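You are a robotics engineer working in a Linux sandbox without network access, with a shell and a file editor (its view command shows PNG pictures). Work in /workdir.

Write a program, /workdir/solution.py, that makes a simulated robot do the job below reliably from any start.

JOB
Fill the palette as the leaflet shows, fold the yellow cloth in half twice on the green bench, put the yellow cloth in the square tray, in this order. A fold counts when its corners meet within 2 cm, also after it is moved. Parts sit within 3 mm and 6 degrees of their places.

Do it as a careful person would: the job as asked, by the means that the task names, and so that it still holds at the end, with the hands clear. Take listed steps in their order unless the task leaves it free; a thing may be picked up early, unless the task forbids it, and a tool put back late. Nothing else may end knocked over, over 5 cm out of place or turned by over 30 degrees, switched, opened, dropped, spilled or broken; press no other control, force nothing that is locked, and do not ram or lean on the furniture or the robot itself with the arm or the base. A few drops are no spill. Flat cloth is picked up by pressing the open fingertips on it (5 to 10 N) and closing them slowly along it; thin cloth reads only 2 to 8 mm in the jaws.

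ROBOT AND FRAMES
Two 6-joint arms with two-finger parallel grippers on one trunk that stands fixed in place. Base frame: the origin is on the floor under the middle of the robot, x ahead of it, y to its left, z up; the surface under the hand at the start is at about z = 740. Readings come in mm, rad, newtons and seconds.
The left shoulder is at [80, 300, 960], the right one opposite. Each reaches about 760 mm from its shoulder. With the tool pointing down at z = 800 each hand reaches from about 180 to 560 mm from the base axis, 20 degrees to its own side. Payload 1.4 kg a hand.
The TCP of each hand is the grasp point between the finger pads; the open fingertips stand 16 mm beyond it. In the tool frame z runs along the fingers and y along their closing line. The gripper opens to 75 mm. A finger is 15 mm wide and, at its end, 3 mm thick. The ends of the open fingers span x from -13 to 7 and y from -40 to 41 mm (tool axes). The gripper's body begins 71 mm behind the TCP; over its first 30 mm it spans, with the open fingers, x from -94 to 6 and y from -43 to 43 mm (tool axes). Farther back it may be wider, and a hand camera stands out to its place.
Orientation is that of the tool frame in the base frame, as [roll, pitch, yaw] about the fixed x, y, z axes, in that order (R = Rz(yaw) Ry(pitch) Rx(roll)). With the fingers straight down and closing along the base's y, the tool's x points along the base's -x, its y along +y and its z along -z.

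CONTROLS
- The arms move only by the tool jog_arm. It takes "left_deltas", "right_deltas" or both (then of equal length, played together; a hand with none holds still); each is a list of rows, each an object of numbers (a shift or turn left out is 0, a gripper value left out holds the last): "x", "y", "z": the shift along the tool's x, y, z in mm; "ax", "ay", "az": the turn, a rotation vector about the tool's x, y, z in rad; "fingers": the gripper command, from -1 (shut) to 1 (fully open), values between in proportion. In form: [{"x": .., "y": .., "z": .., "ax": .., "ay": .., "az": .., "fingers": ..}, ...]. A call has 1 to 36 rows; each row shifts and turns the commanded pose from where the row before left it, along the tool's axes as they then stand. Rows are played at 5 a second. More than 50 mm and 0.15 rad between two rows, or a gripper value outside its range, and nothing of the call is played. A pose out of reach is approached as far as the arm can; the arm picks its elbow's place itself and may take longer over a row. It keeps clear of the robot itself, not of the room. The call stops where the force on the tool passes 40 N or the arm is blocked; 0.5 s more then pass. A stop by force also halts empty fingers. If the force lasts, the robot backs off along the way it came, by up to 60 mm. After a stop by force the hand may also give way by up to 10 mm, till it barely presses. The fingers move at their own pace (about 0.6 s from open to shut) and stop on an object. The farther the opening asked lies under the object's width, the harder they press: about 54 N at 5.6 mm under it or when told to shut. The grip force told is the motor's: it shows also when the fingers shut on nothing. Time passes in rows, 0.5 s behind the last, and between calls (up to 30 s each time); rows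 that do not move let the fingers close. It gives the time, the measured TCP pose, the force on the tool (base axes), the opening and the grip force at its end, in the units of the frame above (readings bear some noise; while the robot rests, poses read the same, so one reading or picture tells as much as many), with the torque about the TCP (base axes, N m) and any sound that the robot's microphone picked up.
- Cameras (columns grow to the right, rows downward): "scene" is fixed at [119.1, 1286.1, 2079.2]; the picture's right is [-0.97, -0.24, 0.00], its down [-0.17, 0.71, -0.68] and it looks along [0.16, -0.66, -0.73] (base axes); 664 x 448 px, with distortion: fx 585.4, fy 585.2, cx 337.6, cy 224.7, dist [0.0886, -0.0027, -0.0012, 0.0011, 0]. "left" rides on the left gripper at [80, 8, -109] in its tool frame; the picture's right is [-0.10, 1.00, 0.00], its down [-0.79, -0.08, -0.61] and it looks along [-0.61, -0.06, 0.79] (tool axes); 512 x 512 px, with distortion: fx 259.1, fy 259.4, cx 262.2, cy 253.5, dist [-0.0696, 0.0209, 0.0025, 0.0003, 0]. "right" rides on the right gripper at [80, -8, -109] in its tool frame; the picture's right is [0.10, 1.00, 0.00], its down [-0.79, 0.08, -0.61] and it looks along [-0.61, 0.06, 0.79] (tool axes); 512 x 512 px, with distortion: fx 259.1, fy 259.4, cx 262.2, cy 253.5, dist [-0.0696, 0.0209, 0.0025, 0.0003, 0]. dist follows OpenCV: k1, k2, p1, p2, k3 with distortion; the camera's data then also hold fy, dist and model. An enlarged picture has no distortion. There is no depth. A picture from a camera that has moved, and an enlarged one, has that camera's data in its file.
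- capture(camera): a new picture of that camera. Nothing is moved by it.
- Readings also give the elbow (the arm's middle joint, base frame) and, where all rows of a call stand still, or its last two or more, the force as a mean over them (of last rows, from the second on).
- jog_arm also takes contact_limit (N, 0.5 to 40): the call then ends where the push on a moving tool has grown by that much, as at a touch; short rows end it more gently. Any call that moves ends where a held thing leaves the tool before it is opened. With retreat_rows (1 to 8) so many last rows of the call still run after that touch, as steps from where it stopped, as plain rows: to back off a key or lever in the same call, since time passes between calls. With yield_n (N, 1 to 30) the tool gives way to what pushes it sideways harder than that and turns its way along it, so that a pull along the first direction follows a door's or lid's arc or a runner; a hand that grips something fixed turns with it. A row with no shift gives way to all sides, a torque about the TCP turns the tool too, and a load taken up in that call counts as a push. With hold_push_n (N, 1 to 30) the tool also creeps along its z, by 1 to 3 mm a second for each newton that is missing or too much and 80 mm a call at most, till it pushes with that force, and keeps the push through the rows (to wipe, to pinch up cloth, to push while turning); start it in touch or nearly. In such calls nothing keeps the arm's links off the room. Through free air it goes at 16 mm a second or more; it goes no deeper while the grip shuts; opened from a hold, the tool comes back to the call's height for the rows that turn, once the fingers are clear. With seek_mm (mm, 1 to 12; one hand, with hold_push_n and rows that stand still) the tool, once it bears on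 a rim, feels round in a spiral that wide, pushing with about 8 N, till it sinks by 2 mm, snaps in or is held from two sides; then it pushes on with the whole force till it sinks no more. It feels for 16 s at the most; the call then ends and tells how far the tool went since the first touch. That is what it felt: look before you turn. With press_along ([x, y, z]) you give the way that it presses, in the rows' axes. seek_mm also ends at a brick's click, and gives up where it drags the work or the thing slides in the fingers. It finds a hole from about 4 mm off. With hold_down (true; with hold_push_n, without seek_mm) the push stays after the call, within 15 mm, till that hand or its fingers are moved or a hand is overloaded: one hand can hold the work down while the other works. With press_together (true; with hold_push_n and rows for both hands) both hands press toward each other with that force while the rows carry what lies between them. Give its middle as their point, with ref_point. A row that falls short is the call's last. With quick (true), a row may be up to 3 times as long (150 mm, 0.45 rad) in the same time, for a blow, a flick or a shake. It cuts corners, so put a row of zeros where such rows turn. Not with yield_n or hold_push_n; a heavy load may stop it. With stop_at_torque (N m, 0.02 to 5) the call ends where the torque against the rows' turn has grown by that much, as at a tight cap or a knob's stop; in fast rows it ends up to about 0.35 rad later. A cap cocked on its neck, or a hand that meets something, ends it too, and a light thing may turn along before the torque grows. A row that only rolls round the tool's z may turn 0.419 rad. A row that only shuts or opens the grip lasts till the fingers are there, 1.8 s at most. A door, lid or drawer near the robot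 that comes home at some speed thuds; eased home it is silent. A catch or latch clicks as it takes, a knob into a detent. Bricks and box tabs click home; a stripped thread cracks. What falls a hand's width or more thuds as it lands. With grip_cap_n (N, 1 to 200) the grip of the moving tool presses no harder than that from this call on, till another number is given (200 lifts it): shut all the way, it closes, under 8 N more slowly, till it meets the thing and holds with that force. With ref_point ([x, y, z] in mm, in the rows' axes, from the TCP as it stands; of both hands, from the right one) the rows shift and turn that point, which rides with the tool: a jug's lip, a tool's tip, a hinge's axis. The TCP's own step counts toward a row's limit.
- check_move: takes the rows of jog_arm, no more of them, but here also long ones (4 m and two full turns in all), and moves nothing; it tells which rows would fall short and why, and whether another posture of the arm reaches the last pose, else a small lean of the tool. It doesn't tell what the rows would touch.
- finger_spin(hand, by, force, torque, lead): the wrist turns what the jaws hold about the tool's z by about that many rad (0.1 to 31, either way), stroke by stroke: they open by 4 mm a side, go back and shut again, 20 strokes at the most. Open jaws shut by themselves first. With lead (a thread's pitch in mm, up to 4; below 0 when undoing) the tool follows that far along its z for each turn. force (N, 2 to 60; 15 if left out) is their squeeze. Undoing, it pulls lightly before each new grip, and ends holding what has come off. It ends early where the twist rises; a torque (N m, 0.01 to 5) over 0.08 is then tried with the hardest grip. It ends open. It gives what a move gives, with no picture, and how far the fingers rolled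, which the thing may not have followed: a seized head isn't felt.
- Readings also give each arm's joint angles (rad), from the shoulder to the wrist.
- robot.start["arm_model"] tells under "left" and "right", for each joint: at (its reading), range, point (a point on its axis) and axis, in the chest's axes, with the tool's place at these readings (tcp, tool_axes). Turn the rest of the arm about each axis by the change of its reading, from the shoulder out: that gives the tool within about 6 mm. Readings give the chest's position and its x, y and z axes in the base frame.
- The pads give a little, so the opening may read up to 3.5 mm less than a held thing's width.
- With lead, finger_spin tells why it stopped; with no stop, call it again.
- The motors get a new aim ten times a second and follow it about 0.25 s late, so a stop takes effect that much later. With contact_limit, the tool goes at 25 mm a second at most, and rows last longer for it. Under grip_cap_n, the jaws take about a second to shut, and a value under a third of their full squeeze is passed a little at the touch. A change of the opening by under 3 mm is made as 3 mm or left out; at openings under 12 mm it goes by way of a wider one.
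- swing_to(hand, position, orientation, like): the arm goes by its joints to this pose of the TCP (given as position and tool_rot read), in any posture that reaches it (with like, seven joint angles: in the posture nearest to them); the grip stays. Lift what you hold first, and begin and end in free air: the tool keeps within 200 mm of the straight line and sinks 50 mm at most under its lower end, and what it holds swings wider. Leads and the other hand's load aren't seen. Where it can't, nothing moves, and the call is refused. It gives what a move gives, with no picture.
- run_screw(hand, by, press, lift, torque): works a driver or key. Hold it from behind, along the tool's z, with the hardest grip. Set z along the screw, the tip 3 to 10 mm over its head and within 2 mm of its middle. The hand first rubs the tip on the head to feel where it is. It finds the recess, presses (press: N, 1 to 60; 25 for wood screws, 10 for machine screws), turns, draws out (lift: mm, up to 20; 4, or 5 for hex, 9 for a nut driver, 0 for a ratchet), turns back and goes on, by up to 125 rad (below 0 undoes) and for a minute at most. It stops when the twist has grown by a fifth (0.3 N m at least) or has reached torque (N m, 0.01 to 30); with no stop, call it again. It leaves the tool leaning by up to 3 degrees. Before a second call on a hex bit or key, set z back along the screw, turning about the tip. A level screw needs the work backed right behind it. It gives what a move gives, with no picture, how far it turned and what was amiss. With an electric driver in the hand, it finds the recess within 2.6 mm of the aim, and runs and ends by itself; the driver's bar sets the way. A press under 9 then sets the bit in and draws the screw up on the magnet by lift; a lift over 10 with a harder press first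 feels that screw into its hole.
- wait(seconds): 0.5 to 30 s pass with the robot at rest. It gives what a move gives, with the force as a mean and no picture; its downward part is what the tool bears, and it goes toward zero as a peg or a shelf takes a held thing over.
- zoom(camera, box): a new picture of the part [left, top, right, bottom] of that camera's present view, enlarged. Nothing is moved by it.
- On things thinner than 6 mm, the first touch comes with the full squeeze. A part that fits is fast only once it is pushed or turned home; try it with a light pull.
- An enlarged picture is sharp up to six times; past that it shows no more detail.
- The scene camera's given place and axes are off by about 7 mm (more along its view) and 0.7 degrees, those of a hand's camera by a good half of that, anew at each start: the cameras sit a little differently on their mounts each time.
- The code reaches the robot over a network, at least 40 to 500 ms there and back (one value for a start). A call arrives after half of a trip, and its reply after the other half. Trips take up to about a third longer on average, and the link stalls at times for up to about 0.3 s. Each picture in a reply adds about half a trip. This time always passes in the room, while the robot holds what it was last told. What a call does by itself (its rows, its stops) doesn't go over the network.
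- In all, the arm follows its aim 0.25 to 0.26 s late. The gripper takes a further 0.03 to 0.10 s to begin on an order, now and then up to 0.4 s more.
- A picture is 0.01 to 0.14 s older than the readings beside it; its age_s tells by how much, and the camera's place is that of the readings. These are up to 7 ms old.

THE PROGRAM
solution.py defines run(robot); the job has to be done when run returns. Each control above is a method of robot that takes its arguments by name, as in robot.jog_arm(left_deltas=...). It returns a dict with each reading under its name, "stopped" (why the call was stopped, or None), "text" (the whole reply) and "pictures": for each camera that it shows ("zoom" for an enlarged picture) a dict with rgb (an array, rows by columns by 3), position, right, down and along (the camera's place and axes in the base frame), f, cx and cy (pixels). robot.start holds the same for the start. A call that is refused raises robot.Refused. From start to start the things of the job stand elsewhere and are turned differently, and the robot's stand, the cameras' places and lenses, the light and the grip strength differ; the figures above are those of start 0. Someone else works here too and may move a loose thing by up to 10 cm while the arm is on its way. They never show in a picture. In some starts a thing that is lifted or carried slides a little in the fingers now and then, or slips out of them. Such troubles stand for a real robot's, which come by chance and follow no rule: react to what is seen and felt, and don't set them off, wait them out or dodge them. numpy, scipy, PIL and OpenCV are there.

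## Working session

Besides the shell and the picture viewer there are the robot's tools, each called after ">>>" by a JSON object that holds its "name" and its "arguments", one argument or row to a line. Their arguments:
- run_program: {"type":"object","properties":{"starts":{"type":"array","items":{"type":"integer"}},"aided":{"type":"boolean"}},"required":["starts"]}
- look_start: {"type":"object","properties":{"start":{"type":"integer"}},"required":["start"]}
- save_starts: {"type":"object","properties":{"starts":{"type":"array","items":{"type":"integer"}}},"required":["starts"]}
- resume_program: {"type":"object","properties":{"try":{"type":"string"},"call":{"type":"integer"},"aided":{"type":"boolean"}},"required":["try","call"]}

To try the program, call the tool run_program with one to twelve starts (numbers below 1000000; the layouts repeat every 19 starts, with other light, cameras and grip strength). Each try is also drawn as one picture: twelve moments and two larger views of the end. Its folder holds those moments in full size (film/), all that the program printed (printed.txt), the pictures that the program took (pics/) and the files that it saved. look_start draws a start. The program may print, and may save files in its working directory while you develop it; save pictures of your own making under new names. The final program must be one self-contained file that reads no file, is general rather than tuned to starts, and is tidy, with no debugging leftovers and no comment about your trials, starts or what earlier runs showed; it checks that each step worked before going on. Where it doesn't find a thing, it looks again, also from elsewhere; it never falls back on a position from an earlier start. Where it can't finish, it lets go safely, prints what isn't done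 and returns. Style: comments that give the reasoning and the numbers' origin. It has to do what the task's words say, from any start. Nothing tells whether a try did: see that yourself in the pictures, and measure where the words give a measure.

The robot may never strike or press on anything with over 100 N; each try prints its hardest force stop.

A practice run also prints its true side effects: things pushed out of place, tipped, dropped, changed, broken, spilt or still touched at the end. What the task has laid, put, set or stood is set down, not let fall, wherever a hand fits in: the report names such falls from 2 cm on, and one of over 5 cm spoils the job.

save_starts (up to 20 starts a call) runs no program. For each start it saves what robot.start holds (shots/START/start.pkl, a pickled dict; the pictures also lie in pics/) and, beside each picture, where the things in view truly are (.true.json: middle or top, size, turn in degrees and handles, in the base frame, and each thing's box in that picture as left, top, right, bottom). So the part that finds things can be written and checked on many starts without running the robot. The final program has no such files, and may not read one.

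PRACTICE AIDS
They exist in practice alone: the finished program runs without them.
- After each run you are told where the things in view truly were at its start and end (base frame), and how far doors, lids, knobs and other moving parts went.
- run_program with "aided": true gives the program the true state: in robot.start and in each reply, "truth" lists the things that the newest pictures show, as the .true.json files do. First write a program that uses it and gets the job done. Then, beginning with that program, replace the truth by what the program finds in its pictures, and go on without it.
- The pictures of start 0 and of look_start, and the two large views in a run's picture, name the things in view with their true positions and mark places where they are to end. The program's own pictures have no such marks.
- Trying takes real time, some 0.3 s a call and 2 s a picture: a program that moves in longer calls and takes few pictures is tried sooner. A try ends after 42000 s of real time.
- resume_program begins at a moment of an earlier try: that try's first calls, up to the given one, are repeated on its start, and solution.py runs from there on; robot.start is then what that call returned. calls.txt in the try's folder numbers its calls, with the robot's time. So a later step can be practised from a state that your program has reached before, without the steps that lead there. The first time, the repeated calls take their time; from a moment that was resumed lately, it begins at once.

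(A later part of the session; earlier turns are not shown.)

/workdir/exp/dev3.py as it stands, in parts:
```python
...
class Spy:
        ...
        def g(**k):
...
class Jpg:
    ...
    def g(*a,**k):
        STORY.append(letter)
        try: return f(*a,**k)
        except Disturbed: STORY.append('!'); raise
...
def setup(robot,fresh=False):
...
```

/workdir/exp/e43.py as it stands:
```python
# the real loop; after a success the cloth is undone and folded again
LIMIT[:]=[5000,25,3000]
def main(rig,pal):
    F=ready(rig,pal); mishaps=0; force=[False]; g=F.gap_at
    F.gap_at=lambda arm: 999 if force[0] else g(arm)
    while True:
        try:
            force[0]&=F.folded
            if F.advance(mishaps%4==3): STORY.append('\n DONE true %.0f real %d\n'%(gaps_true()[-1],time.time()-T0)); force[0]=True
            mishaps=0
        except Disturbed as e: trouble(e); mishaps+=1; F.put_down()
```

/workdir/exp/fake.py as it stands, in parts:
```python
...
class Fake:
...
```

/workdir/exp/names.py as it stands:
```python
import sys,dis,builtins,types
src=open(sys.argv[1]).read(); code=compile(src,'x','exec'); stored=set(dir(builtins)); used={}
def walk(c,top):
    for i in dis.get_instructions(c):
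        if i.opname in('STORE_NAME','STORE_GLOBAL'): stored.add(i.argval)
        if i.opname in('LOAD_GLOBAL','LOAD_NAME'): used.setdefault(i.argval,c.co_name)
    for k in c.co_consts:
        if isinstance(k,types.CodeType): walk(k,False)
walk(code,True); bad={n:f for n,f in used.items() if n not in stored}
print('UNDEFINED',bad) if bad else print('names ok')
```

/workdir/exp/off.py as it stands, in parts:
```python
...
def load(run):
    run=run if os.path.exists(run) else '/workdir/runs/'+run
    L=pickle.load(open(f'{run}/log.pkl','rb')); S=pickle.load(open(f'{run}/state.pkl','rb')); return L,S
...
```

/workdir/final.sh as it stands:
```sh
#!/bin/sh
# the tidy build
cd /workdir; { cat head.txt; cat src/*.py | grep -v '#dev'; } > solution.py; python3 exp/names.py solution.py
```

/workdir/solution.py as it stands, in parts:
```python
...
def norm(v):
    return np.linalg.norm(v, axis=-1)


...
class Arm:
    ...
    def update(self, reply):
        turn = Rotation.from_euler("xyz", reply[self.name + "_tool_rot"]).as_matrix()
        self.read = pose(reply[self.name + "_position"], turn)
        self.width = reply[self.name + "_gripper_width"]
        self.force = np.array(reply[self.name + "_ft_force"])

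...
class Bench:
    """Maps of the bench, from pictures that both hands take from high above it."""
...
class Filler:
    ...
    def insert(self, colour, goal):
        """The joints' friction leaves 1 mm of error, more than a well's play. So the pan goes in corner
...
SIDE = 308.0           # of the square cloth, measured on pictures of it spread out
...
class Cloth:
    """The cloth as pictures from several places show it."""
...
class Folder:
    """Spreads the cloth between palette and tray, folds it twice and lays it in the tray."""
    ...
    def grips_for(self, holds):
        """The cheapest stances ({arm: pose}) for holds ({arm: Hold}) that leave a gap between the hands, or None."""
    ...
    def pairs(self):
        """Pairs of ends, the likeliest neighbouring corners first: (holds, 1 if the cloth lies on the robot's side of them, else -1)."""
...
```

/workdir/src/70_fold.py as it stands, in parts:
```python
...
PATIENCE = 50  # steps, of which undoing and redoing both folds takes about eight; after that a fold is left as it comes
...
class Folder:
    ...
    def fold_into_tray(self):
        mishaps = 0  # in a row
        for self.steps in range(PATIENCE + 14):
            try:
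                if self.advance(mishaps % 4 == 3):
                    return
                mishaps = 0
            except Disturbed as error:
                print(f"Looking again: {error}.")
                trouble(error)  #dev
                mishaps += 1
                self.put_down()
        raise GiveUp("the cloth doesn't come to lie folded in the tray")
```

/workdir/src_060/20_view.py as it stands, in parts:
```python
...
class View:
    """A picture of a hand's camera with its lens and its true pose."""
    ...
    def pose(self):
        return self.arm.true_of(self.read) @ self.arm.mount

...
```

```bash
cd /workdir && python3 - <<'EOF'
def sub(f,a,b,n=1):
    s=open(f).read(); assert s.count(a)==n,(f,a,s.count(a)); open(f,'w').write(s.replace(a,b))
sub('src/70_fold.py','''        for self.steps in range(PATIENCE + 14):
            try:''','''        while self.steps < PATIENCE + 14:
            self.steps += 1
            try:''')
sub('exp/e43.py','lambda arm: 999 if force[0] else g(arm)','lambda *a: 999 if force[0] else g(*a)')
EOF
./mk3.sh exp/e43.py; cp solution.py /tmp/mk3.py; (BAD=0,0,0,0,24,24,50,50 timeout 500 python3 exp/t9.py 6 > /tmp/t9a.txt 2>&1 &  BAD=0,0,0,0,24,24,0,0 timeout 500 python3 exp/t9.py 10 > /tmp/t9b.txt 2>&1; wait); cut -c1-700 /tmp/t9a.txt | tail -30; cut -c1-700 /tmp/t9b.txt | tail -12
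```

```text
names ok
Spreading the cloth, which covers 101% of its size.
First fold, left: the corners are 0 mm apart.
First fold, right: the corners are 0 mm apart.
Second fold: the corners are 46 mm apart.
The cloth is opened up again.
Spreading the cloth, which covers 101% of its size.
First fold, left: the corners are 0 mm apart.
First fold, right: the corners are 0 mm apart.
Second fold: the corners are 0 mm apart.
In the tray: the corners are 0 mm apart.
In the tray: the corners are 999 mm apart.
The cloth is opened up again.
Spreading the cloth, which covers 101% of its size.
First fold, left: the corners are 0 mm apart.
First fold, right: the corners are 0 mm apart.
EXC KeyboardInterrupt('watchdog time') [('main', 2772), ('advance', 2579), ('stack_gap', 2378), ('<lambda>', 2768), ('gap_at', 2366), ('move', 320), ('move_both', 315), ('play', 305), ('send', 267), ('g', 2630)]
6 903 {'': -30, 'look': 24, 'round0': 45, 'fold1': 24, 'check1': 212, 'fold2': -9, 'stack': 221, 'open': 28, 'tray': 204, 'intray': 102} pans(t0,r0,tr0) pans(t13,r1,tr0) s F1 ; fold1 308,308,0 | -308,308,0 ch[0/0|0] ch[0/0|0] F2 ; fold2 0,0,0 | 0,0,0 ; iron2 0,0,0 | 0,0,0 st[22/24|0] ; stroke 0,0,0 | 0,0,0 | 0,0,0 = 0 st[46/49|0] open s F1 ; fold1 308,308,0 | -308,308,0 ch[0/0|0] ch[0/0|0] F2 ; fold2 0,0,0 | 0,0,0 ; iron2 0,0,0 | 0,0,0 st[0/0|0] T ; tray 0,0,0 | 0,0,0 | 0,0,0 = 0 in[0/0|0] ; DONE true 0 real 6; open s F1 ; fold1 308,308,0 | -308,308,0 ch[0/0|0] ch[0/0|0] F2 ; fold2 0,0,0 | 0,0,0 ; iron2 0,0,0 | 0,0,0
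room [449.  42. 740.] end -399
room [449.  42. 740.] end -399
  TOP right [324. 150. 740.] w 2.2 lean 0.21 0.9 held [[1.0, 57.0, 52.0], [1.0, 57.0, 52.0], [1.0, 57.0, 52.0], [1.0, 57.0, 52.0]] log 31
  TOP left [324. 150. 740.] w 2.2 lean 0.49 -0.9 held [[68.0, -6.0, 20.0], [68.0, -6.0, 20.0], [68.0, -6.0, 20.0], [68.0, -6.0, 20.0]] log 32
  TOP right [ 344. -220.  745.] w 2.2 lean 0.0 0.9 held [[-107.0, 163.0, 46.0], [-107.0, 163.0, 46.0], [-107.0, 163.0, 46.0], [-107.0, 163.0, 46.0]] log 77
  TOP left [ 344. -220.  745.] w 2.2 lean 0.7 -1.5 held [[166.0, -47.0, -83.0], [166.0, -47.0, -83.0], [166.0, -47.0, -83.0], [166.0, -47.0, -83.0]] log 78
In the tray: the corners are 0 mm apart.
In the tray: the corners are 999 mm apart.
The cloth is opened up again.
Spreading the cloth, which covers 100% of its size.
EXC KeyboardInterrupt('watchdog time') [('main', 2772), ('advance', 2566), ('see_cloth', 1824), ('look', 2640), ('look', 341), ('rest', 256), ('wait', 247), ('g', 2630)]
10 903 {'': 62, 'look': 24, 'round0': 38, 'fold1': 24, 'check1': 220, 'fold2': -6, 'stack': 220, 'tray': 203, 'intray': 97, 'open': 40} pans(t0,r0,tr0) pans(t12,r1,tr0) s F1 ; fold1 308,308,0 | -308,308,0 ch[0/0|0] ch[0/0|0] F2 ; fold2 0,0,0 | 0,0,0 ; iron2 0,0,0 | 0,0,0 st[22/24|0] ; stroke 0,0,0 | 0,0,0 | 0,0,0 = 0 st[0/0|0] T ; tray 0,0,0 | 0,0,0 | 0,0,0 = 0 in[0/0|0] ; DONE true 0 real 3; open s F1 ; fold1 308,308,0 | -308,308,0 ch[0/0|0] ch[0/0|0] F2 ; fold2 0,0,0 | 0,0,0 ; iron2 0,0,0 | 0,0,0 st[0/0|0] T ; tray 0,0,0 | 0,0,0 | 0,0,0 = 0 in[0/0|0] ; DONE true 0 real 7; open s F1 ; fold1 308,308,0 | -308,308,0
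room [449.  42. 740.] end -447
room [449.  42. 740.] end -447
  TOP right [ 346. -220.  745.] w 2.2 lean 0.0 0.9 held [[-106.0, 164.0, 46.0], [-106.0, 164.0, 46.0], [-106.0, 164.0, 46.0], [-106.0, 164.0, 46.0]] log 46
  TOP left [ 346. -220.  745.] w 2.2 lean 0.7 -1.5 held [[166.0, -49.0, -83.0], [166.0, -49.0, -83.0], [166.0, -49.0, -83.0], [166.0, -49.0, -83.0]] log 47
  TOP right [ 346. -220.  745.] w 2.2 lean 0.0 0.9 held [[-106.0, 164.0, 46.0], [-106.0, 164.0, 46.0], [-106.0, 164.0, 46.0], [-106.0, 164.0, 46.0]] log 96
  TOP left [ 346. -220.  745.] w 2.2 lean 0.7 -1.5 held [[166.0, -49.0, -83.0], [166.0, -49.0, -83.0], [166.0, -49.0, -83.0], [166.0, -49.0, -83.0]] log 97
```

```bash
cd /workdir && cat > /tmp/tp.py <<'EOF'
import sys,os,re,time; sys.path.insert(0,'/workdir/exp'); from fake import *
for n in (6,14,3):
    if not os.path.exists(f'/workdir/runs/060_start{n}/log.pkl'): continue
    os.makedirs(f'/tmp/f/099_start{n}',exist_ok=True); os.chdir(f'/tmp/f/099_start{n}')
    G={}; exec(compile(open('/tmp/mk3.py').read(),'solution.py','exec'),G); globals().update({k:v for k,v in G.items() if k not in('G','n')})
    fk=Fake(n,G); rig,pal=setup(fk); fk.rig=rig
    L=pickle.load(open(f'/workdir/runs/060_start{n}/log.pkl','rb'))
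    def mk(l):
        a=getattr(rig,l['cam']); r,w=a.read,a.width; a.read=l['read']; a.width=l['width']; v=View(l['pic'],a); a.read,a.width=r,w; return v
    txt=open(f'/workdir/runs/060_start{n}/notes.txt').read(); ns=list(map(int,re.findall(r' log (\d+) t',txt)))
    F=Folder(rig,pal); F.bench=Bench([mk(l) for l in L[:6]],pal); F.tray=pose([381,-300,745])
    for k in ns[:1]+ns[6:10]:
        F.cloth=Cloth([mk(l) for l in L[k-4:k]]); C=np.array(L[k-1]['truth']['yellow cloth']['own_corners']); t=time.time()
        for i,(holds,way) in enumerate(F.pairs()):
            if F.grips_for(holds): print(n,k,round(F.cloth.area/SIDE**2,2),i,way,[(bool(h.end.flat),int(norm(C-h.end.point).argmin()),round(norm(C-h.end.point).min())) for h in holds.values()],round(time.time()-t,1)); break
        else: print(n,k,'none')
EOF
timeout 300 python3 /tmp/tp.py; ./final.sh; python3 - <<'EOF'
import ast
src=open('/workdir/solution.py').read(); t=ast.parse(src)
# unused definitions
names=[n.name for n in ast.walk(t) if isinstance(n,(ast.FunctionDef,ast.ClassDef))]+[x.id for n in t.body if isinstance(n,ast.Assign) for tg in n.targets for x in ast.walk(tg) if isinstance(x,ast.Name)]
import re
print([n for n in names if len(re.findall(r'\b'+n+r'\b',src))<2])
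print(max(map(len,src.splitlines())), sum(len(l)>150 for l in src.splitlines()))
EOF
sed -n 420,640p <(cat src/20_view.py src/30_calib.py src/40_pans.py) | grep -v '#dev' | cut -c1-200
```

```text
6 22 0.26 0 1 [(True, 3, 5), (False, 2, 10)] 0.1
6 81 0.32 0 1 [(True, 2, 86), (True, 3, 33)] 0.1
6 89 0.27 1 1 [(False, 2, 64), (False, 3, 41)] 0.3
6 95 0.74 0 -1 [(True, 1, 3), (True, 0, 8)] 0.1
6 109 0.52 0 1 [(True, 1, 145), (True, 3, 140)] 0.1
14 16 0.28 0 1 [(True, 3, 3), (False, 2, 5)] 0.1
14 62 0.4 0 -1 [(False, 3, 53), (True, 1, 2)] 0.1
14 77 0.43 0 1 [(False, 3, 17), (True, 2, 20)] 0.2
14 83 0.8 0 1 [(True, 2, 9), (False, 1, 10)] 0.1
14 95 0.54 0 -1 [(True, 3, 47), (False, 1, 62)] 0.2
names ok
[]
162 8
PAINT_HALF = np.array([11.5, 17.5])
PAINT = box_points(np.r_[2 * PAINT_HALF, 1.0])
SHELL = box_points(PAN - UP) - UP
MIDDLE = -UP * PAN / 2
PAINT_MISS = 0.12  # a whole paint's outline fits to 0.06 mm; one that is partly hidden misses by twice that or more
# The paints under white light: hue in degrees, and saturation. Brown is a dark orange.
PAINTS = {"red": (0, 0.70), "orange": (23, 0.66), "yellow": (52, 0.75),
          "green": (130, 0.48), "blue": (226, 0.66), "purple": (280, 0.52)}


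class Pan:
    """A pan's pose, its paint's hue and brightness; without a hue, only its white shell was seen."""

    def __init__(self, T, hue=None, shade=0.0):
        self.pose, self.hue, self.shade = T, hue, shade
        self.middle = apply(T, MIDDLE)
        self.standing = int(np.abs(T[2, :3]).argmax())  # which of its axes is the upright one
        self.up = T[:3, self.standing] * np.sign(T[2, self.standing])
        self.upright = T[2, 2] > 0.75

    def gap(self, points):
        """How far the nearest of some points is from the pan."""
        return norm(np.maximum(np.abs(apply(inverse(self.pose), points) - MIDDLE) - PAN / 2, 0)).min()


def hue_of(colour):
    return "orange" if colour == "brown" else colour


def paint_masks(view):
    """Masks that may hold a paint, with its hue's name; the limits vary, since the light does."""
    colour = blur(view.colour, 0.8)
    hue, saturation = hue_and_saturation(colour)
    for name, (middle, usual) in PAINTS.items():
        in_hue = np.abs((hue - middle + 180) % 360 - 180) < (18 if middle > 90 else 11)
        for share in (0.5, 0.7, 0.85):
            yield name, in_hue & (saturation > share * usual)
    grey = np.ptp(colour, axis=2) < 8 + 0.06 * colour[..., 1]
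    for limit in (60, 85, 115, 150):
        yield "black", grey & (colour[..., 1] < limit)


def hull_points(contour):
    """Evenly spaced points on a contour's convex hull."""
    hull = cv2.convexHull(contour)[:, 0].astype(float)
    closed = np.vstack([hull, hull[:1]])
    run = np.r_[0, np.cumsum(norm(np.diff(closed, axis=0)))]
    return np.column_stack([np.interp(np.linspace(0, run[-1], 80, endpoint=False), run, closed[:, k]) for k in (0, 1)])


def paint_edge(view, contour, reach):
    """Points near a contour's convex hull where paint meets white rim, and their outward normals."""
    points = hull_points(contour)
    outward = unit(np.roll(points, -2, axis=0) - np.roll(points, 2, axis=0))[:, ::-1] * [1, -1]
    outward *= np.sign(((points - points.mean(0)) * outward).sum(1))[:, None]
    # Each paint is dark in at least one of the three colours.
    offset, _ = find_edges(blur(view.colour.min(2), 1.0), points, outward, max(2.0, reach))
    return points + outward * offset[:, None], outward


def outline_misses(view, T, model, outline):
    """How far (pixels) points of an outline lie outside that of a convex body at T in the camera's frame."""
    corners = view.pixels(apply(T, model))
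    corners = corners[cv2.convexHull(corners.astype(np.float32), returnPoints=False)[:, 0]]
    outward = unit(np.roll(corners, -1, axis=0) - corners)[:, ::-1] * [1, -1]
    return (outline @ outward.T - (corners * outward).sum(1)).max(1)


def fit_outline(view, guess, model, outline, free=range(6)):
    """The pose (base frame) at which a body has that outline, and the mean miss in mm.

    `free` tells which of its shifts along and turns about x, y and z are unknown.
    """
    to_camera = inverse(view.pose)
    scale = view.focal[0] / max(100.0, apply(to_camera, guess[:3, 3])[2])

    def moved(x):
        change = np.eye(6)[:, list(free)] @ (x - 100)  # the offset keeps the solver's probing steps at a micron
        return pose(guess[:3, 3] + change[:3], rot(change[3:] / 20) @ guess[:3, :3])

    fit = least_squares(lambda x: outline_misses(view, to_camera @ moved(x), model, outline) / scale,
                        np.full(len(free), 100.0), loss="soft_l1", f_scale=0.15, diff_step=1e-5, max_nfev=40)
    return moved(fit.x), np.minimum(np.abs(fit.fun), 2).mean()


def paint_pose(view, outline):
    """The pose of the pan whose paint has that outline, and the mean miss."""
    quad = cv2.convexHull(outline.astype(np.float32))
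    for slack in np.arange(0.01, 0.2, 0.01):
        corners = cv2.approxPolyDP(quad, slack * cv2.arcLength(quad, True), True)[:, 0]
        if len(corners) <= 4:
            break
    if len(corners) != 4:
        return None, np.inf
    # Which sides are the long ones, and which way the face slopes, is settled by the best fit.
    guesses = []
    for first in (0, 1):
        rays = view.local_rays(np.roll(corners[::-1], first, axis=0))[:, :2].copy()
        flat = np.column_stack([CORNERS * PAINT_HALF, np.zeros(4)])
        for turn, shift in zip(*cv2.solvePnPGeneric(flat, rays, np.eye(3), None, flags=cv2.SOLVEPNP_IPPE)[1:3]):
            if np.isfinite(turn).all():
                guesses.append(view.pose @ pose(shift[:, 0], rot(turn[:, 0])))
        guesses += [lying_flat(T, T[2, 3]) for T in guesses[-1:]]
    fits = [fit_outline(view, T, PAINT, outline) for T in guesses]
    return min((fit for fit in fits if faces_camera(view, fit[0])), key=lambda fit: fit[1], default=(None, np.inf))


def faces_camera(view, T):
    return T[:3, 2] @ (view.pose[:3, 3] - T[:3, 3]) > 0


def pans_in(view, near=None, within=np.inf):
    """The pans whose whole paint shows in an enlarged picture; only those `within` mm of a point if one is given."""
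    clear, found = view.clear_of_hand(0), []
    height = BENCH + 25 if near is None else near[2]
    for name, mask in paint_masks(view):
        mask = cv2.morphologyEx(mask.astype(np.uint8), cv2.MORPH_OPEN, np.ones((3, 3), np.uint8))
        for contour in cv2.findContours(mask, cv2.RETR_LIST, cv2.CHAIN_APPROX_NONE)[0]:
            area, middle = cv2.contourArea(contour), contour[:, 0].mean(0)
            if area < 300 or area < 0.9 * cv2.contourArea(cv2.convexHull(contour)) or not view.inside(contour[:, 0]).all():
                continue
            place = view.on_plane(middle, height)
            scale = view.focal[0] / apply(inverse(view.pose), place)[2]  # pixels a mm
            if not 150 < area / scale ** 2 < 1500 or not sample(clear & (mask > 0), middle[None])[0]:
                continue
            if near is not None and norm(place - near) > within:
                continue
            if any(norm(middle - view.project(pan.pose[:3, 3])) < 6 * scale for pan in found):
                continue
            outline, outward = paint_edge(view, contour, 0.8 * scale)
            inner = np.median(view.colour[cv2.drawContours(np.zeros_like(mask), [contour], 0, 1, -1) > 0], axis=0)
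            white = np.percentile(sample(view.colour.min(2), outline + outward * 0.9 * scale), 75)
            if white > 1.3 * inner.min():
                T, miss = paint_pose(view, outline)
                if miss < PAINT_MISS and BENCH - 6 < apply(T, SHELL)[:, 2].min() < height + 15:
                    found.append(Pan(T, name, inner.max() / white))
    return found


def follow_paint(view, T):
    """The pose of a pan that is known to within 3 mm, or None. Unlike the search by colour, this also works in deep shade."""
    scale = view.focal[0] / apply(inverse(view.pose), T[:3, 3])[2]
    for reach, free in ((3.0, (0, 1, 5)), (1.5, range(6)), (0.7, range(6))):
        outline, _ = paint_edge(view, view.project(apply(T, PAINT)).astype(np.float32), reach * scale)
        T, miss = fit_outline(view, T, PAINT, outline, free)
    return T if miss < PAINT_MISS else None


def white_shell(view, near, others):
    """The pan at a place that shows little or no paint, taken to face away from the camera; or None."""
    scale = view.focal[0] / apply(inverse(view.pose), near)[2]
    pale = hue_and_saturation(blur(view.colour, 0.8))[1] < 0.25
    hidden = ~view.clear_of_hand()
    for other in others:
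        if norm(other.middle - near) < 80:
            hidden |= view.silhouette(apply(inverse(view.pose) @ other.pose, box_points(PAN)), 1.5 * scale)
    green, wood, yellow = materials(view)
    body = ~hidden & ~ndimage.binary_opening(green | wood | yellow, iterations=2)
    body = cv2.morphologyEx(body.astype(np.uint8), cv2.MORPH_OPEN, np.ones((9, 9), np.uint8))
    in_the_open, fits = depth_inside(~hidden, 1 / scale) > 2, []
    for contour in cv2.findContours(body, cv2.RETR_EXTERNAL, cv2.CHAIN_APPROX_NONE)[0]:
        outline = hull_points(contour)
        centre, outline = outline.mean(0), outline[sample(in_the_open, outline) > 0.5]
        area = cv2.drawContours(np.zeros_like(body), [cv2.convexHull(contour)], 0, 1, -1) > 0
        if 400 < area.sum() / scale ** 2 < 2400 and pale[area].mean() > 0.4 and norm(centre - view.project(near)) < 20 * scale and len(outline) > 40:
            # On its side, on its end or upside down. Its size hardly tells what it lies on: the bench, or the 9 mm board.
            around = depth_inside(~area, 1 / scale) < 6
            on_board = wood[around].sum() / max(1, (wood | green)[around].sum())
            for axis, lying in enumerate([rot_y(np.pi / 2), rot_x(np.pi / 2), rot_x(np.pi)]):
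                for floor in [0] * bool(on_board < 0.85) + [9] * bool(on_board > 0.15):
                    middle = view.on_plane(centre, BENCH + floor + PAN[axis] / 2)
                    guesses = [pose(middle, rot_z(yaw) @ lying) for yaw in np.arange(0, np.pi, 0.2)]
                    guess = min(guesses, key=lambda T: np.abs(outline_misses(view, inverse(view.pose) @ T, SHELL - MIDDLE, outline)).mean())
                    fits.append(fit_outline(view, guess, SHELL - MIDDLE, outline, (0, 1, 5)))
    T, miss = min(fits, key=lambda fit: fit[1], default=(None, np.inf))
    if miss > 0.8:
        return None
    return Pan(T @ pose(R=rot_x(np.pi * faces_camera(view, T))) @ pose(-MIDDLE))


def seat(palette, colour):
    """The pose of a pan that sits in its well."""
    return palette @ pose(WELLS[WELL_COLOURS.index(colour)] + UP * (PAN[2] - WELL_DEPTH))


def pan_spots(bench, arm):
    """Places in an arm's reach where something of a pan's size stands, the likeliest first."""
    points, spots = bench.grid.points(BENCH + 20), []
    depth = depth_inside(bench.small, bench.grid.cell) * (norm(points[..., :2] - arm.base[:2]) < 680)
    while depth.max() > 5.5 and len(spots) < 16:
        cell = np.unravel_index(depth.argmax(), depth.shape)
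        spots.append(points[cell])
        depth[norm(points - points[cell]) < 30] = 0
    return spots


def pans_at(rig, bench, spot, known, first=0.0):
    """The pans besides the known ones that show from close above a spot; a bare shell is looked at from three sides."""
    pans, shell = [], None
    for turn in (0.0, 1.3, -1.3):
        if not hover(rig, bench, rig.left, spot, 205, first + turn):
            break
        view = rig.look(rig.left, spot, 135)
        pans += [pan for pan in pans_in(view) if all(norm(pan.middle - other.middle) > 15 for other in known + pans)]
        if any(norm(pan.middle - spot) < 26 for pan in pans):
            return pans
        shell = shell or white_shell(view, spot - UP * 6, known + pans)
        if shell is None:
            break
    return pans + [shell] * (shell is not None)


def loose_pans(rig, bench, count, turn):
    """Looks closely at all that may be a pan, till so many are found."""
    pans = []
    for spot in pan_spots(bench, rig.left):
        if len(pans) < count and all(norm(pan.middle - spot) > 26 for pan in pans):
            pans += pans_at(rig, bench, spot, pans, turn)
    return pans
```

```bash
cd /workdir && cp -r src src_061 && cp solution.py final_061.py
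```

```text
(no output)
```

>>> {"name": "run_program", "arguments": {
  "starts": [100,101,102,103,104,105,106,107,108,109,110,111]
}}

```text
start 100: the program ran to its end; ended at 1153 s after 703 calls; force stops 0; side effects: none; picture: runs/061_start100/film.png
truly, at the start (base frame, mm): china palette middle [253.0, 338.0, 748.0], turned -92.0 degrees; yellow paint pan middle [462.0, 268.0, 758.0], turned -134.0 degrees; orange paint pan middle [346.0, 264.0, 758.0], turned -5.0 degrees; red paint pan middle [519.0, 400.0, 749.0], turned -32.0 degrees; purple paint pan middle [366.0, 477.0, 758.0], turned -63.0 degrees; blue paint pan middle [434.0, 193.0, 749.0], turned 163.0 degrees; green paint pan middle [380.0, 411.0, 758.0], turned 0.0 degrees; brown paint pan middle [422.0, 510.0, 755.0], turned 173.0 degrees; black paint pan middle [356.0, 349.0, 758.0], turned -28.0 degrees; yellow cloth middle [342.0, 103.0, 761.0], its own corners [[262.0, 130.0, 741.0], [328.0, 42.0, 741.0], [386.0, 19.0, 741.0], [416.0, 233.0, 741.0]], 26% lying open; green bench top [550.0, 300.0, 740.0], turned -90.0 degrees; square tray top [299.0, -238.0, 745.0], turned -75.0 degrees; square tray middle [299.0, -238.0, 755.0], turned -75.0 degrees; pan board middle [415.0, 380.0, 744.0], turned -90.0 degrees
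truly, at the end (base frame, mm): china palette middle [253.0, 338.0, 748.0], turned -92.0 degrees; yellow paint pan middle [287.0, 414.0, 757.0], turned -92.0 degrees; orange paint pan middle [286.0, 379.0, 757.0], turned -92.0 degrees; red paint pan middle [284.0, 345.0, 757.0], turned 88.0 degrees; purple paint pan middle [283.0, 311.0, 757.0], turned 88.0 degrees; blue paint pan middle [223.0, 416.0, 757.0], turned -92.0 degrees; green paint pan middle [222.0, 381.0, 757.0], turned -92.0 degrees; brown paint pan middle [221.0, 348.0, 757.0], turned 88.0 degrees; black paint pan middle [219.0, 314.0, 757.0], turned -92.0 degrees; yellow cloth middle [293.0, -229.0, 749.0], its own corners [[201.0, -174.0, 748.0], [207.0, -169.0, 749.0], [206.0, -180.0, 758.0], [199.0, -177.0, 746.0]], 26% lying open; square tray top [307.0, -235.0, 745.0], turned -76.0 degrees; pan board middle [415.0, 380.0, 744.0], turned -90.0 degrees; palette leaflet middle [706.0, 440.0, 873.0], turned -82.0 degrees
The orange pan sits in its well.
The yellow pan sits in its well.
The purple pan sits in its well.
The red pan sits in its well.
The green pan sits in its well.
The blue pan sits in its well.
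The black pan sits in its well.
The brown pan sits in its well.
Spreading the cloth, which covers 33% of its size.
Spreading the cloth, which covers 102% of its size.
First fold, left: the corners are 6 mm apart.
First fold, right: the corners are 14 mm apart.
Second fold: the corners are 11 mm apart.
In the tray: the corners are 14 mm apart.
The job is done.

start 101: the program ran to its end; ended at 2651 s after 1560 calls; force stops 0; side effects: none; picture: runs/061_start101/film.png
truly, at the start (base frame, mm): china palette middle [308.0, 319.0, 748.0], turned -83.0 degrees; yellow paint pan middle [583.0, 380.0, 749.0], turned 164.0 degrees; orange paint pan middle [419.0, 216.0, 749.0], turned -5.0 degrees; red paint pan middle [509.0, 373.0, 758.0], turned 118.0 degrees; purple paint pan middle [517.0, 426.0, 758.0], turned -71.0 degrees; blue paint pan middle [560.0, 216.0, 749.0], turned -49.0 degrees; green paint pan middle [430.0, 411.0, 758.0], turned 0.0 degrees; brown paint pan middle [503.0, 499.0, 758.0], turned 125.0 degrees; black paint pan middle [433.0, 314.0, 758.0], turned 170.0 degrees; yellow cloth middle [404.0, 81.0, 760.0], its own corners [[336.0, 107.0, 741.0], [390.0, 15.0, 741.0], [444.0, -7.0, 741.0], [530.0, 174.0, 741.0]], 25% lying open; green bench top [600.0, 300.0, 740.0], turned -90.0 degrees; square tray top [339.0, -134.0, 745.0], turned -94.0 degrees; square tray middle [339.0, -134.0, 755.0], turned -94.0 degrees; pan board middle [465.0, 380.0, 744.0], turned -90.0 degrees
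truly, at the end (base frame, mm): china palette middle [318.0, 322.0, 748.0], turned -83.0 degrees; yellow paint pan middle [340.0, 402.0, 757.0], turned -83.0 degrees; orange paint pan middle [344.0, 369.0, 757.0], turned -83.0 degrees; red paint pan middle [348.0, 335.0, 757.0], turned -83.0 degrees; purple paint pan middle [352.0, 302.0, 757.0], turned 97.0 degrees; blue paint pan middle [277.0, 395.0, 757.0], turned 97.0 degrees; green paint pan middle [281.0, 361.0, 757.0], turned -83.0 degrees; brown paint pan middle [285.0, 327.0, 757.0], turned -83.0 degrees; black paint pan middle [289.0, 294.0, 757.0], turned 97.0 degrees; yellow cloth middle [342.0, -139.0, 750.0], its own corners [[270.0, -61.0, 748.0], [270.0, -58.0, 749.0], [278.0, -65.0, 751.0], [270.0, -62.0, 746.0]], 26% lying open; green bench top [600.0, 300.0, 740.0], turned -90.0 degrees; square tray top [351.0, -134.0, 745.0], turned -94.0 degrees; pan board middle [465.0, 380.0, 744.0], turned -90.0 degrees; palette leaflet middle [791.0, 375.0, 873.0], turned -98.0 degrees
The orange pan sits in its well.
The yellow pan sits in its well.
The purple pan sits in its well.
The red pan sits in its well.
The green pan sits in its well.
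The blue pan sits in its well.
The black pan sits in its well.
The brown pan sits in its well.
Spreading the cloth, which covers 27% of its size.
Looking again: the cloth isn't where it was.
Spreading the cloth, which covers 27% of its size.
Spreading the cloth, which covers 32% of its size.
Spreading the cloth, which covers 72% of its size.
Spreading the cloth, which covers 64% of its size.
Spreading the cloth, which covers 79% of its size.
Spreading the cloth, which covers 100% of its size.
First fold, left: the corners are 6 mm apart.
First fold, right: the corners are 12 mm apart.
Second fold: the corners are 14 mm apart.
In the tray: the corners are 34 mm apart.
The cloth is opened up again.
Spreading the cloth, which covers 82% of its size.
Spreading the cloth, which covers 71% of its size.
Spreading the cloth, which covers 81% of its size.
Spreading the cloth, which covers 83% of its size.
Spreading the cloth, which covers 93% of its size.
Spreading the cloth, which covers 78% of its size.
Spreading the cloth, which covers 81% of its size.
Spreading the cloth, which covers 100% of its size.
First fold, left: the corners are 6 mm apart.
First fold, right: the corners are 12 mm apart.
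Second fold: the corners are 14 mm apart.
In the tray: the corners are 13 mm apart.
The job is done.

start 102: the program ran to its end; ended at 3201 s after 2369 calls; force stops 0; side effects: none; picture: runs/061_start102/film.png
truly, at the start (base frame, mm): china palette middle [255.0, 320.0, 748.0], turned -90.0 degrees; yellow paint pan middle [425.0, 325.0, 758.0], turned -51.0 degrees; orange paint pan middle [317.0, 171.0, 749.0], turned -30.0 degrees; red paint pan middle [441.0, 168.0, 749.0], turned -30.0 degrees; purple paint pan middle [347.0, 429.0, 758.0], turned 177.0 degrees; blue paint pan middle [531.0, 336.0, 749.0], turned 86.0 degrees; green paint pan middle [367.0, 355.0, 758.0], turned 16.0 degrees; brown paint pan middle [484.0, 436.0, 758.0], turned -150.0 degrees; black paint pan middle [384.0, 149.0, 749.0], turned -83.0 degrees; yellow cloth middle [395.0, 17.0, 760.0], its own corners [[338.0, 48.0, 741.0], [375.0, -58.0, 741.0], [427.0, -63.0, 742.0], [515.0, 122.0, 741.0]], 28% lying open; green bench top [550.0, 250.0, 740.0], turned -90.0 degrees; square tray top [301.0, -227.0, 745.0], turned -81.0 degrees; pan board middle [413.0, 334.0, 744.0], turned -91.0 degrees; square tray middle [301.0, -227.0, 755.0], turned -81.0 degrees
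truly, at the end (base frame, mm): china palette middle [265.0, 321.0, 748.0], turned -90.0 degrees; yellow paint pan middle [296.0, 398.0, 757.0], turned -90.0 degrees; orange paint pan middle [296.0, 364.0, 757.0], turned -90.0 degrees; red paint pan middle [296.0, 331.0, 757.0], turned -90.0 degrees; purple paint pan middle [296.0, 297.0, 757.0], turned 90.0 degrees; blue paint pan middle [233.0, 398.0, 757.0], turned 90.0 degrees; green paint pan middle [233.0, 364.0, 757.0], turned -90.0 degrees; brown paint pan middle [233.0, 330.0, 757.0], turned 90.0 degrees; black paint pan middle [233.0, 297.0, 757.0], turned -90.0 degrees; yellow cloth middle [308.0, -244.0, 755.0], its own corners [[228.0, -194.0, 749.0], [229.0, -193.0, 759.0], [211.0, -206.0, 763.0], [224.0, -211.0, 751.0]], 22% lying open; green bench top [550.0, 250.0, 740.0], turned -90.0 degrees; square tray top [316.0, -227.0, 745.0], turned -82.0 degrees; pan board middle [413.0, 334.0, 744.0], turned -91.0 degrees; palette leaflet middle [722.0, 333.0, 873.0], turned -94.0 degrees
The orange pan sits in its well.
The yellow pan sits in its well.
The purple pan sits in its well.
The red pan sits in its well.
The green pan sits in its well.
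The blue pan sits in its well.
The black pan sits in its well.
The brown pan sits in its well.
Spreading the cloth, which covers 29% of its size.
Spreading the cloth, which covers 91% of its size.
Looking again: the cloth isn't where it was.
Spreading the cloth, which covers 92% of its size.
Spreading the cloth, which covers 91% of its size.
Spreading the cloth, which covers 101% of its size.
First fold, left: the corners are 7 mm apart.
First fold, right: the corners are 18 mm apart.
Second fold: the corners are 14 mm apart.
In the tray: the corners are 29 mm apart.
The cloth is opened up again.
Spreading the cloth, which covers 24% of its size.
Spreading the cloth, which covers 24% of its size.
Spreading the cloth, which covers 29% of its size.
Spreading the cloth, which covers 33% of its size.
Looking again: the cloth isn't where it was.
Spreading the cloth, which covers 36% of its size.
Spreading the cloth, which covers 55% of its size.
Spreading the cloth, which covers 84% of its size.
Spreading the cloth, which covers 102% of its size.
First fold, left: the corners are 5 mm apart.
First fold, right: the corners are 16 mm apart.
Second fold: the corners are 16 mm apart.
In the tray: the corners are 24 mm apart.
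The cloth is opened up again.
Spreading the cloth, which covers 53% of its size.
Spreading the cloth, which covers 68% of its size.
Spreading the cloth, which covers 97% of its size.
Spreading the cloth, which covers 96% of its size.
Spreading the cloth, which covers 86% of its size.
Spreading the cloth, which covers 91% of its size.
Looking again: the cloth isn't where it was.
Spreading the cloth, which covers 92% of its size.
Spreading the cloth, which covers 91% of its size.
Spreading the cloth, which covers 90% of its size.
Looking again: the cloth isn't where it was.
Spreading the cloth, which covers 87% of its size.
Spreading the cloth, which covers 87% of its size.
First fold, left: the corners are 17 mm apart.
First fold, right: the corners are 1 mm apart.
Second fold: the corners are 15 mm apart.
In the tray: the corners are 17 mm apart.
The job is done.

start 103: the program ran to its end; ended at 1210 s after 895 calls; force stops 0; side effects: none; picture: runs/061_start103/film.png
truly, at the start (base frame, mm): china palette middle [255.0, 270.0, 748.0], turned -90.0 degrees; yellow paint pan middle [446.0, 102.0, 749.0], turned 180.0 degrees; orange paint pan middle [346.0, 114.0, 749.0], turned -44.0 degrees; red paint pan middle [503.0, 118.0, 749.0], turned 56.0 degrees; purple paint pan middle [445.0, 316.0, 758.0], turned -69.0 degrees; blue paint pan middle [558.0, 241.0, 749.0], turned -107.0 degrees; green paint pan middle [380.0, 311.0, 758.0], turned 0.0 degrees; brown paint pan middle [427.0, 408.0, 756.0], turned 155.0 degrees; black paint pan middle [371.0, 184.0, 758.0], turned -48.0 degrees; yellow cloth middle [355.0, -61.0, 761.0], its own corners [[290.0, -44.0, 741.0], [344.0, -129.0, 741.0], [399.0, -145.0, 741.0], [397.0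, 47.0, 770.0]], 23% lying open; green bench top [550.0, 200.0, 740.0], turned -90.0 degrees; square tray top [298.0, -308.0, 745.0], turned -89.0 degrees; pan board middle [415.0, 280.0, 744.0], turned -90.0 degrees; square tray middle [298.0, -308.0, 755.0], turned -89.0 degrees; palette leaflet middle [731.0, 235.0, 873.0], turned -99.0 degrees
truly, at the end (base frame, mm): china palette middle [276.0, 269.0, 748.0], turned -89.0 degrees; yellow paint pan middle [307.0, 346.0, 757.0], turned 91.0 degrees; orange paint pan middle [308.0, 312.0, 757.0], turned -89.0 degrees; red paint pan middle [308.0, 278.0, 757.0], turned -89.0 degrees; purple paint pan middle [309.0, 245.0, 757.0], turned -89.0 degrees; blue paint pan middle [243.0, 345.0, 757.0], turned 91.0 degrees; green paint pan middle [243.0, 311.0, 757.0], turned -89.0 degrees; brown paint pan middle [243.0, 277.0, 757.0], turned 91.0 degrees; black paint pan middle [245.0, 243.0, 757.0], turned -89.0 degrees; yellow cloth middle [299.0, -316.0, 750.0], its own corners [[222.0, -243.0, 751.0], [225.0, -241.0, 752.0], [222.0, -252.0, 762.0], [221.0, -245.0, 746.0]], 26% lying open; green bench top [550.0, 200.0, 740.0], turned -90.0 degrees; pan board middle [416.0, 285.0, 744.0], turned -89.0 degrees; palette leaflet middle [731.0, 235.0, 873.0], turned -99.0 degrees
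The orange pan sits in its well.
The yellow pan sits in its well.
The purple pan sits in its well.
The red pan sits in its well.
The green pan sits in its well.
The blue pan sits in its well.
The black pan sits in its well.
The brown pan sits in its well.
Spreading the cloth, which covers 23% of its size.
Spreading the cloth, which covers 77% of its size.
Spreading the cloth, which covers 43% of its size.
Looking again: the cloth isn't where it was.
Spreading the cloth, which covers 43% of its size.
Spreading the cloth, which covers 51% of its size.
Spreading the cloth, which covers 89% of its size.
First fold, left: the corners are 9 mm apart.
First fold, right: the corners are 6 mm apart.
Second fold: the corners are 10 mm apart.
In the tray: the corners are 10 mm apart.
The job is done.

start 104: the program ran to its end; ended at 5010 s after 3574 calls; force stops 0; side effects: none; picture: runs/061_start104/film.png
truly, at the start (base frame, mm): china palette middle [354.0, 339.0, 748.0], turned -90.0 degrees; yellow paint pan middle [645.0, 393.0, 749.0], turned -19.0 degrees; orange paint pan middle [433.0, 200.0, 749.0], turned -57.0 degrees; red paint pan middle [541.0, 381.0, 758.0], turned -19.0 degrees; purple paint pan middle [480.0, 474.0, 758.0], turned -90.0 degrees; blue paint pan middle [550.0, 285.0, 758.0], turned -90.0 degrees; green paint pan middle [502.0, 204.0, 749.0], turned -137.0 degrees; brown paint pan middle [569.0, 480.0, 758.0], turned -53.0 degrees; black paint pan middle [480.0, 348.0, 758.0], turned -90.0 degrees; yellow cloth middle [432.0, 95.0, 759.0], its own corners [[364.0, 108.0, 741.0], [425.0, 18.0, 741.0], [474.0, 13.0, 741.0], [548.0, 186.0, 743.0]], 24% lying open; green bench top [650.0, 300.0, 740.0], turned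 -90.0 degrees; square tray top [395.0, -236.0, 745.0], turned -99.0 degrees; pan board middle [515.0, 380.0, 744.0], turned -90.0 degrees; square tray middle [395.0, -236.0, 755.0], turned -99.0 degrees
truly, at the end (base frame, mm): china palette middle [354.0, 339.0, 748.0], turned -90.0 degrees; yellow paint pan middle [387.0, 416.0, 757.0], turned -91.0 degrees; orange paint pan middle [387.0, 382.0, 757.0], turned -90.0 degrees; red paint pan middle [386.0, 348.0, 757.0], turned 90.0 degrees; purple paint pan middle [386.0, 314.0, 757.0], turned 89.0 degrees; blue paint pan middle [323.0, 416.0, 757.0], turned 90.0 degrees; green paint pan middle [322.0, 383.0, 757.0], turned 89.0 degrees; brown paint pan middle [322.0, 348.0, 757.0], turned 89.0 degrees; black paint pan middle [322.0, 314.0, 757.0], turned 89.0 degrees; yellow cloth middle [387.0, -260.0, 752.0], its own corners [[319.0, -182.0, 749.0], [315.0, -198.0, 755.0], [314.0, -194.0, 759.0], [336.0, -185.0, 749.0]], 24% lying open; green bench top [650.0, 300.0, 740.0], turned -90.0 degrees; square tray top [400.0, -235.0, 745.0], turned -99.0 degrees; pan board middle [515.0, 380.0, 744.0], turned -90.0 degrees
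m apart.
First fold, right: the corners are 27 mm apart.
The cloth is opened up again.
Spreading the cloth, which covers 38% of its size.
Looking again: the cloth isn't where it was.
Spreading the cloth, which covers 38% of its size.
Spreading the cloth, which covers 41% of its size.
Spreading the cloth, which covers 48% of its size.
Spreading the cloth, which covers 44% of its size.
Spreading the cloth, which covers 68% of its size.
Spreading the cloth, which covers 90% of its size.
Spreading the cloth, which covers 102% of its size.
Spreading the cloth, which covers 98% of its size.
Spreading the cloth, which covers 79% of its size.
Spreading the cloth, which covers 82% of its size.
Spreading the cloth, which covers 82% of its size.
Spreading the cloth, which covers 96% of its size.
First fold, left: the corners are 12 mm apart.
First fold, right: the corners are 22 mm apart.
The cloth is opened up again.
Spreading the cloth, which covers 39% of its size.
Spreading the cloth, which covers 91% of its size.
Spreading the cloth, which covers 104% of its size.
First fold, left: the corners are 3 mm apart.
First fold, right: the corners are 1 mm apart.
Second fold: the corners are 17 mm apart.
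In the tray: the corners are 22 mm apart.
The cloth is opened up again.
Spreading the cloth, which covers 36% of its size.
Spreading the cloth, which covers 39% of its size.
Looking again: the cloth isn't where it was.
Spreading the cloth, which covers 39% of its size.
Spreading the cloth, which covers 44% of its size.
Spreading the cloth, which covers 40% of its size.
Spreading the cloth, which covers 32% of its size.
Looking again: the cloth isn't where it was.
Spreading the cloth, which covers 31% of its size.
Spreading the cloth, which covers 35% of its size.
Spreading the cloth, which covers 83% of its size.
First fold, left: the corners are 35 mm apart.
The cloth is opened up again.
Spreading the cloth, which covers 46% of its size.
Looking again: the cloth isn't where it was.
Spreading the cloth, which covers 46% of its size.
Spreading the cloth, which covers 92% of its size.
Looking again: the jaws don't catch the cloth.
Spreading the cloth, which covers 92% of its size.
Spreading the cloth, which covers 88% of its size.
Spreading the cloth, which covers 91% of its size.
First fold, left: the corners are 8 mm apart.
First fold, right: the corners are 15 mm apart.
Second fold: the corners are 12 mm apart.
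In the tray: the corners are 0 mm apart.
The job is done.

start 105: the program ran to its end; ended at 1193 s after 914 calls; force stops 0; side effects: none; picture: runs/061_start105/film.png
truly, at the start (base frame, mm): china palette middle [360.0, 318.0, 748.0], turned -90.0 degrees; yellow paint pan middle [613.0, 333.0, 753.0], turned -176.0 degrees; orange paint pan middle [447.0, 168.0, 749.0], turned -30.0 degrees; red paint pan middle [640.0, 296.0, 749.0], turned 178.0 degrees; purple paint pan middle [573.0, 380.0, 758.0], turned 86.0 degrees; blue paint pan middle [591.0, 165.0, 749.0], turned -60.0 degrees; green paint pan middle [516.0, 146.0, 749.0], turned 19.0 degrees; brown paint pan middle [479.0, 460.0, 755.0], turned 32.0 degrees; black paint pan middle [474.0, 332.0, 758.0], turned -102.0 degrees; yellow cloth middle [508.0, -8.0, 766.0], its own corners [[425.0, -3.0, 741.0], [488.0, -82.0, 741.0], [539.0, -84.0, 741.0], [587.0, 113.0, 741.0]], 24% lying open; green bench top [650.0, 250.0, 740.0], turned -90.0 degrees; square tray top [422.0, -273.0, 745.0], turned -86.0 degrees; pan board middle [515.0, 330.0, 744.0], turned -90.0 degrees; square tray middle [422.0, -273.0, 755.0], turned -86.0 degrees
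truly, at the end (base frame, mm): china palette middle [369.0, 319.0, 748.0], turned -90.0 degrees; yellow paint pan middle [401.0, 395.0, 757.0], turned 90.0 degrees; orange paint pan middle [401.0, 361.0, 757.0], turned -90.0 degrees; red paint pan middle [401.0, 328.0, 757.0], turned 90.0 degrees; purple paint pan middle [400.0, 294.0, 757.0], turned -90.0 degrees; blue paint pan middle [338.0, 396.0, 757.0], turned -90.0 degrees; green paint pan middle [338.0, 362.0, 757.0], turned -90.0 degrees; brown paint pan middle [337.0, 328.0, 757.0], turned -90.0 degrees; black paint pan middle [337.0, 294.0, 757.0], turned -90.0 degrees; yellow cloth middle [413.0, -271.0, 749.0], its own corners [[342.0, -200.0, 747.0], [341.0, -194.0, 754.0], [338.0, -194.0, 753.0], [344.0, -194.0, 750.0]], 24% lying open; green bench top [650.0, 250.0, 740.0], turned -90.0 degrees; pan board middle [515.0, 330.0, 744.0], turned -90.0 degrees; palette leaflet middle [845.0, 265.0, 873.0], turned -108.0 degrees
The orange pan sits in its well.
The yellow pan sits in its well.
The purple pan sits in its well.
The red pan sits in its well.
The green pan sits in its well.
The blue pan sits in its well.
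The black pan sits in its well.
The brown pan sits in its well.
Spreading the cloth, which covers 25% of its size.
Spreading the cloth, which covers 74% of its size.
First fold, left: the corners are 1 mm apart.
First fold, right: the corners are 34 mm apart.
The cloth is opened up again.
Spreading the cloth, which covers 64% of its size.
First fold, left: the corners are 10 mm apart.
First fold, right: the corners are 13 mm apart.
Second fold: the corners are 2 mm apart.
In the tray: the corners are 3 mm apart.
The job is done.

start 106: the program ran to its end; ended at 2341 s after 1383 calls; force stops 0; side effects: none; picture: runs/061_start106/film.png
truly, at the start (base frame, mm): china palette middle [255.0, 320.0, 748.0], turned -90.0 degrees; yellow paint pan middle [528.0, 331.0, 749.0], turned 113.0 degrees; orange paint pan middle [349.0, 150.0, 749.0], turned 103.0 degrees; red paint pan middle [461.0, 307.0, 758.0], turned -37.0 degrees; purple paint pan middle [352.0, 457.0, 756.0], turned -125.0 degrees; blue paint pan middle [451.0, 150.0, 749.0], turned 61.0 degrees; green paint pan middle [380.0, 361.0, 758.0], turned 0.0 degrees; brown paint pan middle [426.0, 413.0, 758.0], turned -90.0 degrees; black paint pan middle [367.0, 246.0, 758.0], turned -49.0 degrees; yellow cloth middle [393.0, 42.0, 760.0], its own corners [[321.0, 43.0, 741.0], [400.0, -27.0, 741.0], [454.0, -37.0, 741.0], [414.0, 174.0, 741.0]], 28% lying open; green bench top [550.0, 250.0, 740.0], turned -90.0 degrees; square tray top [295.0, -272.0, 745.0], turned -85.0 degrees; pan board middle [415.0, 330.0, 744.0], turned -90.0 degrees; square tray middle [295.0, -272.0, 755.0], turned -85.0 degrees
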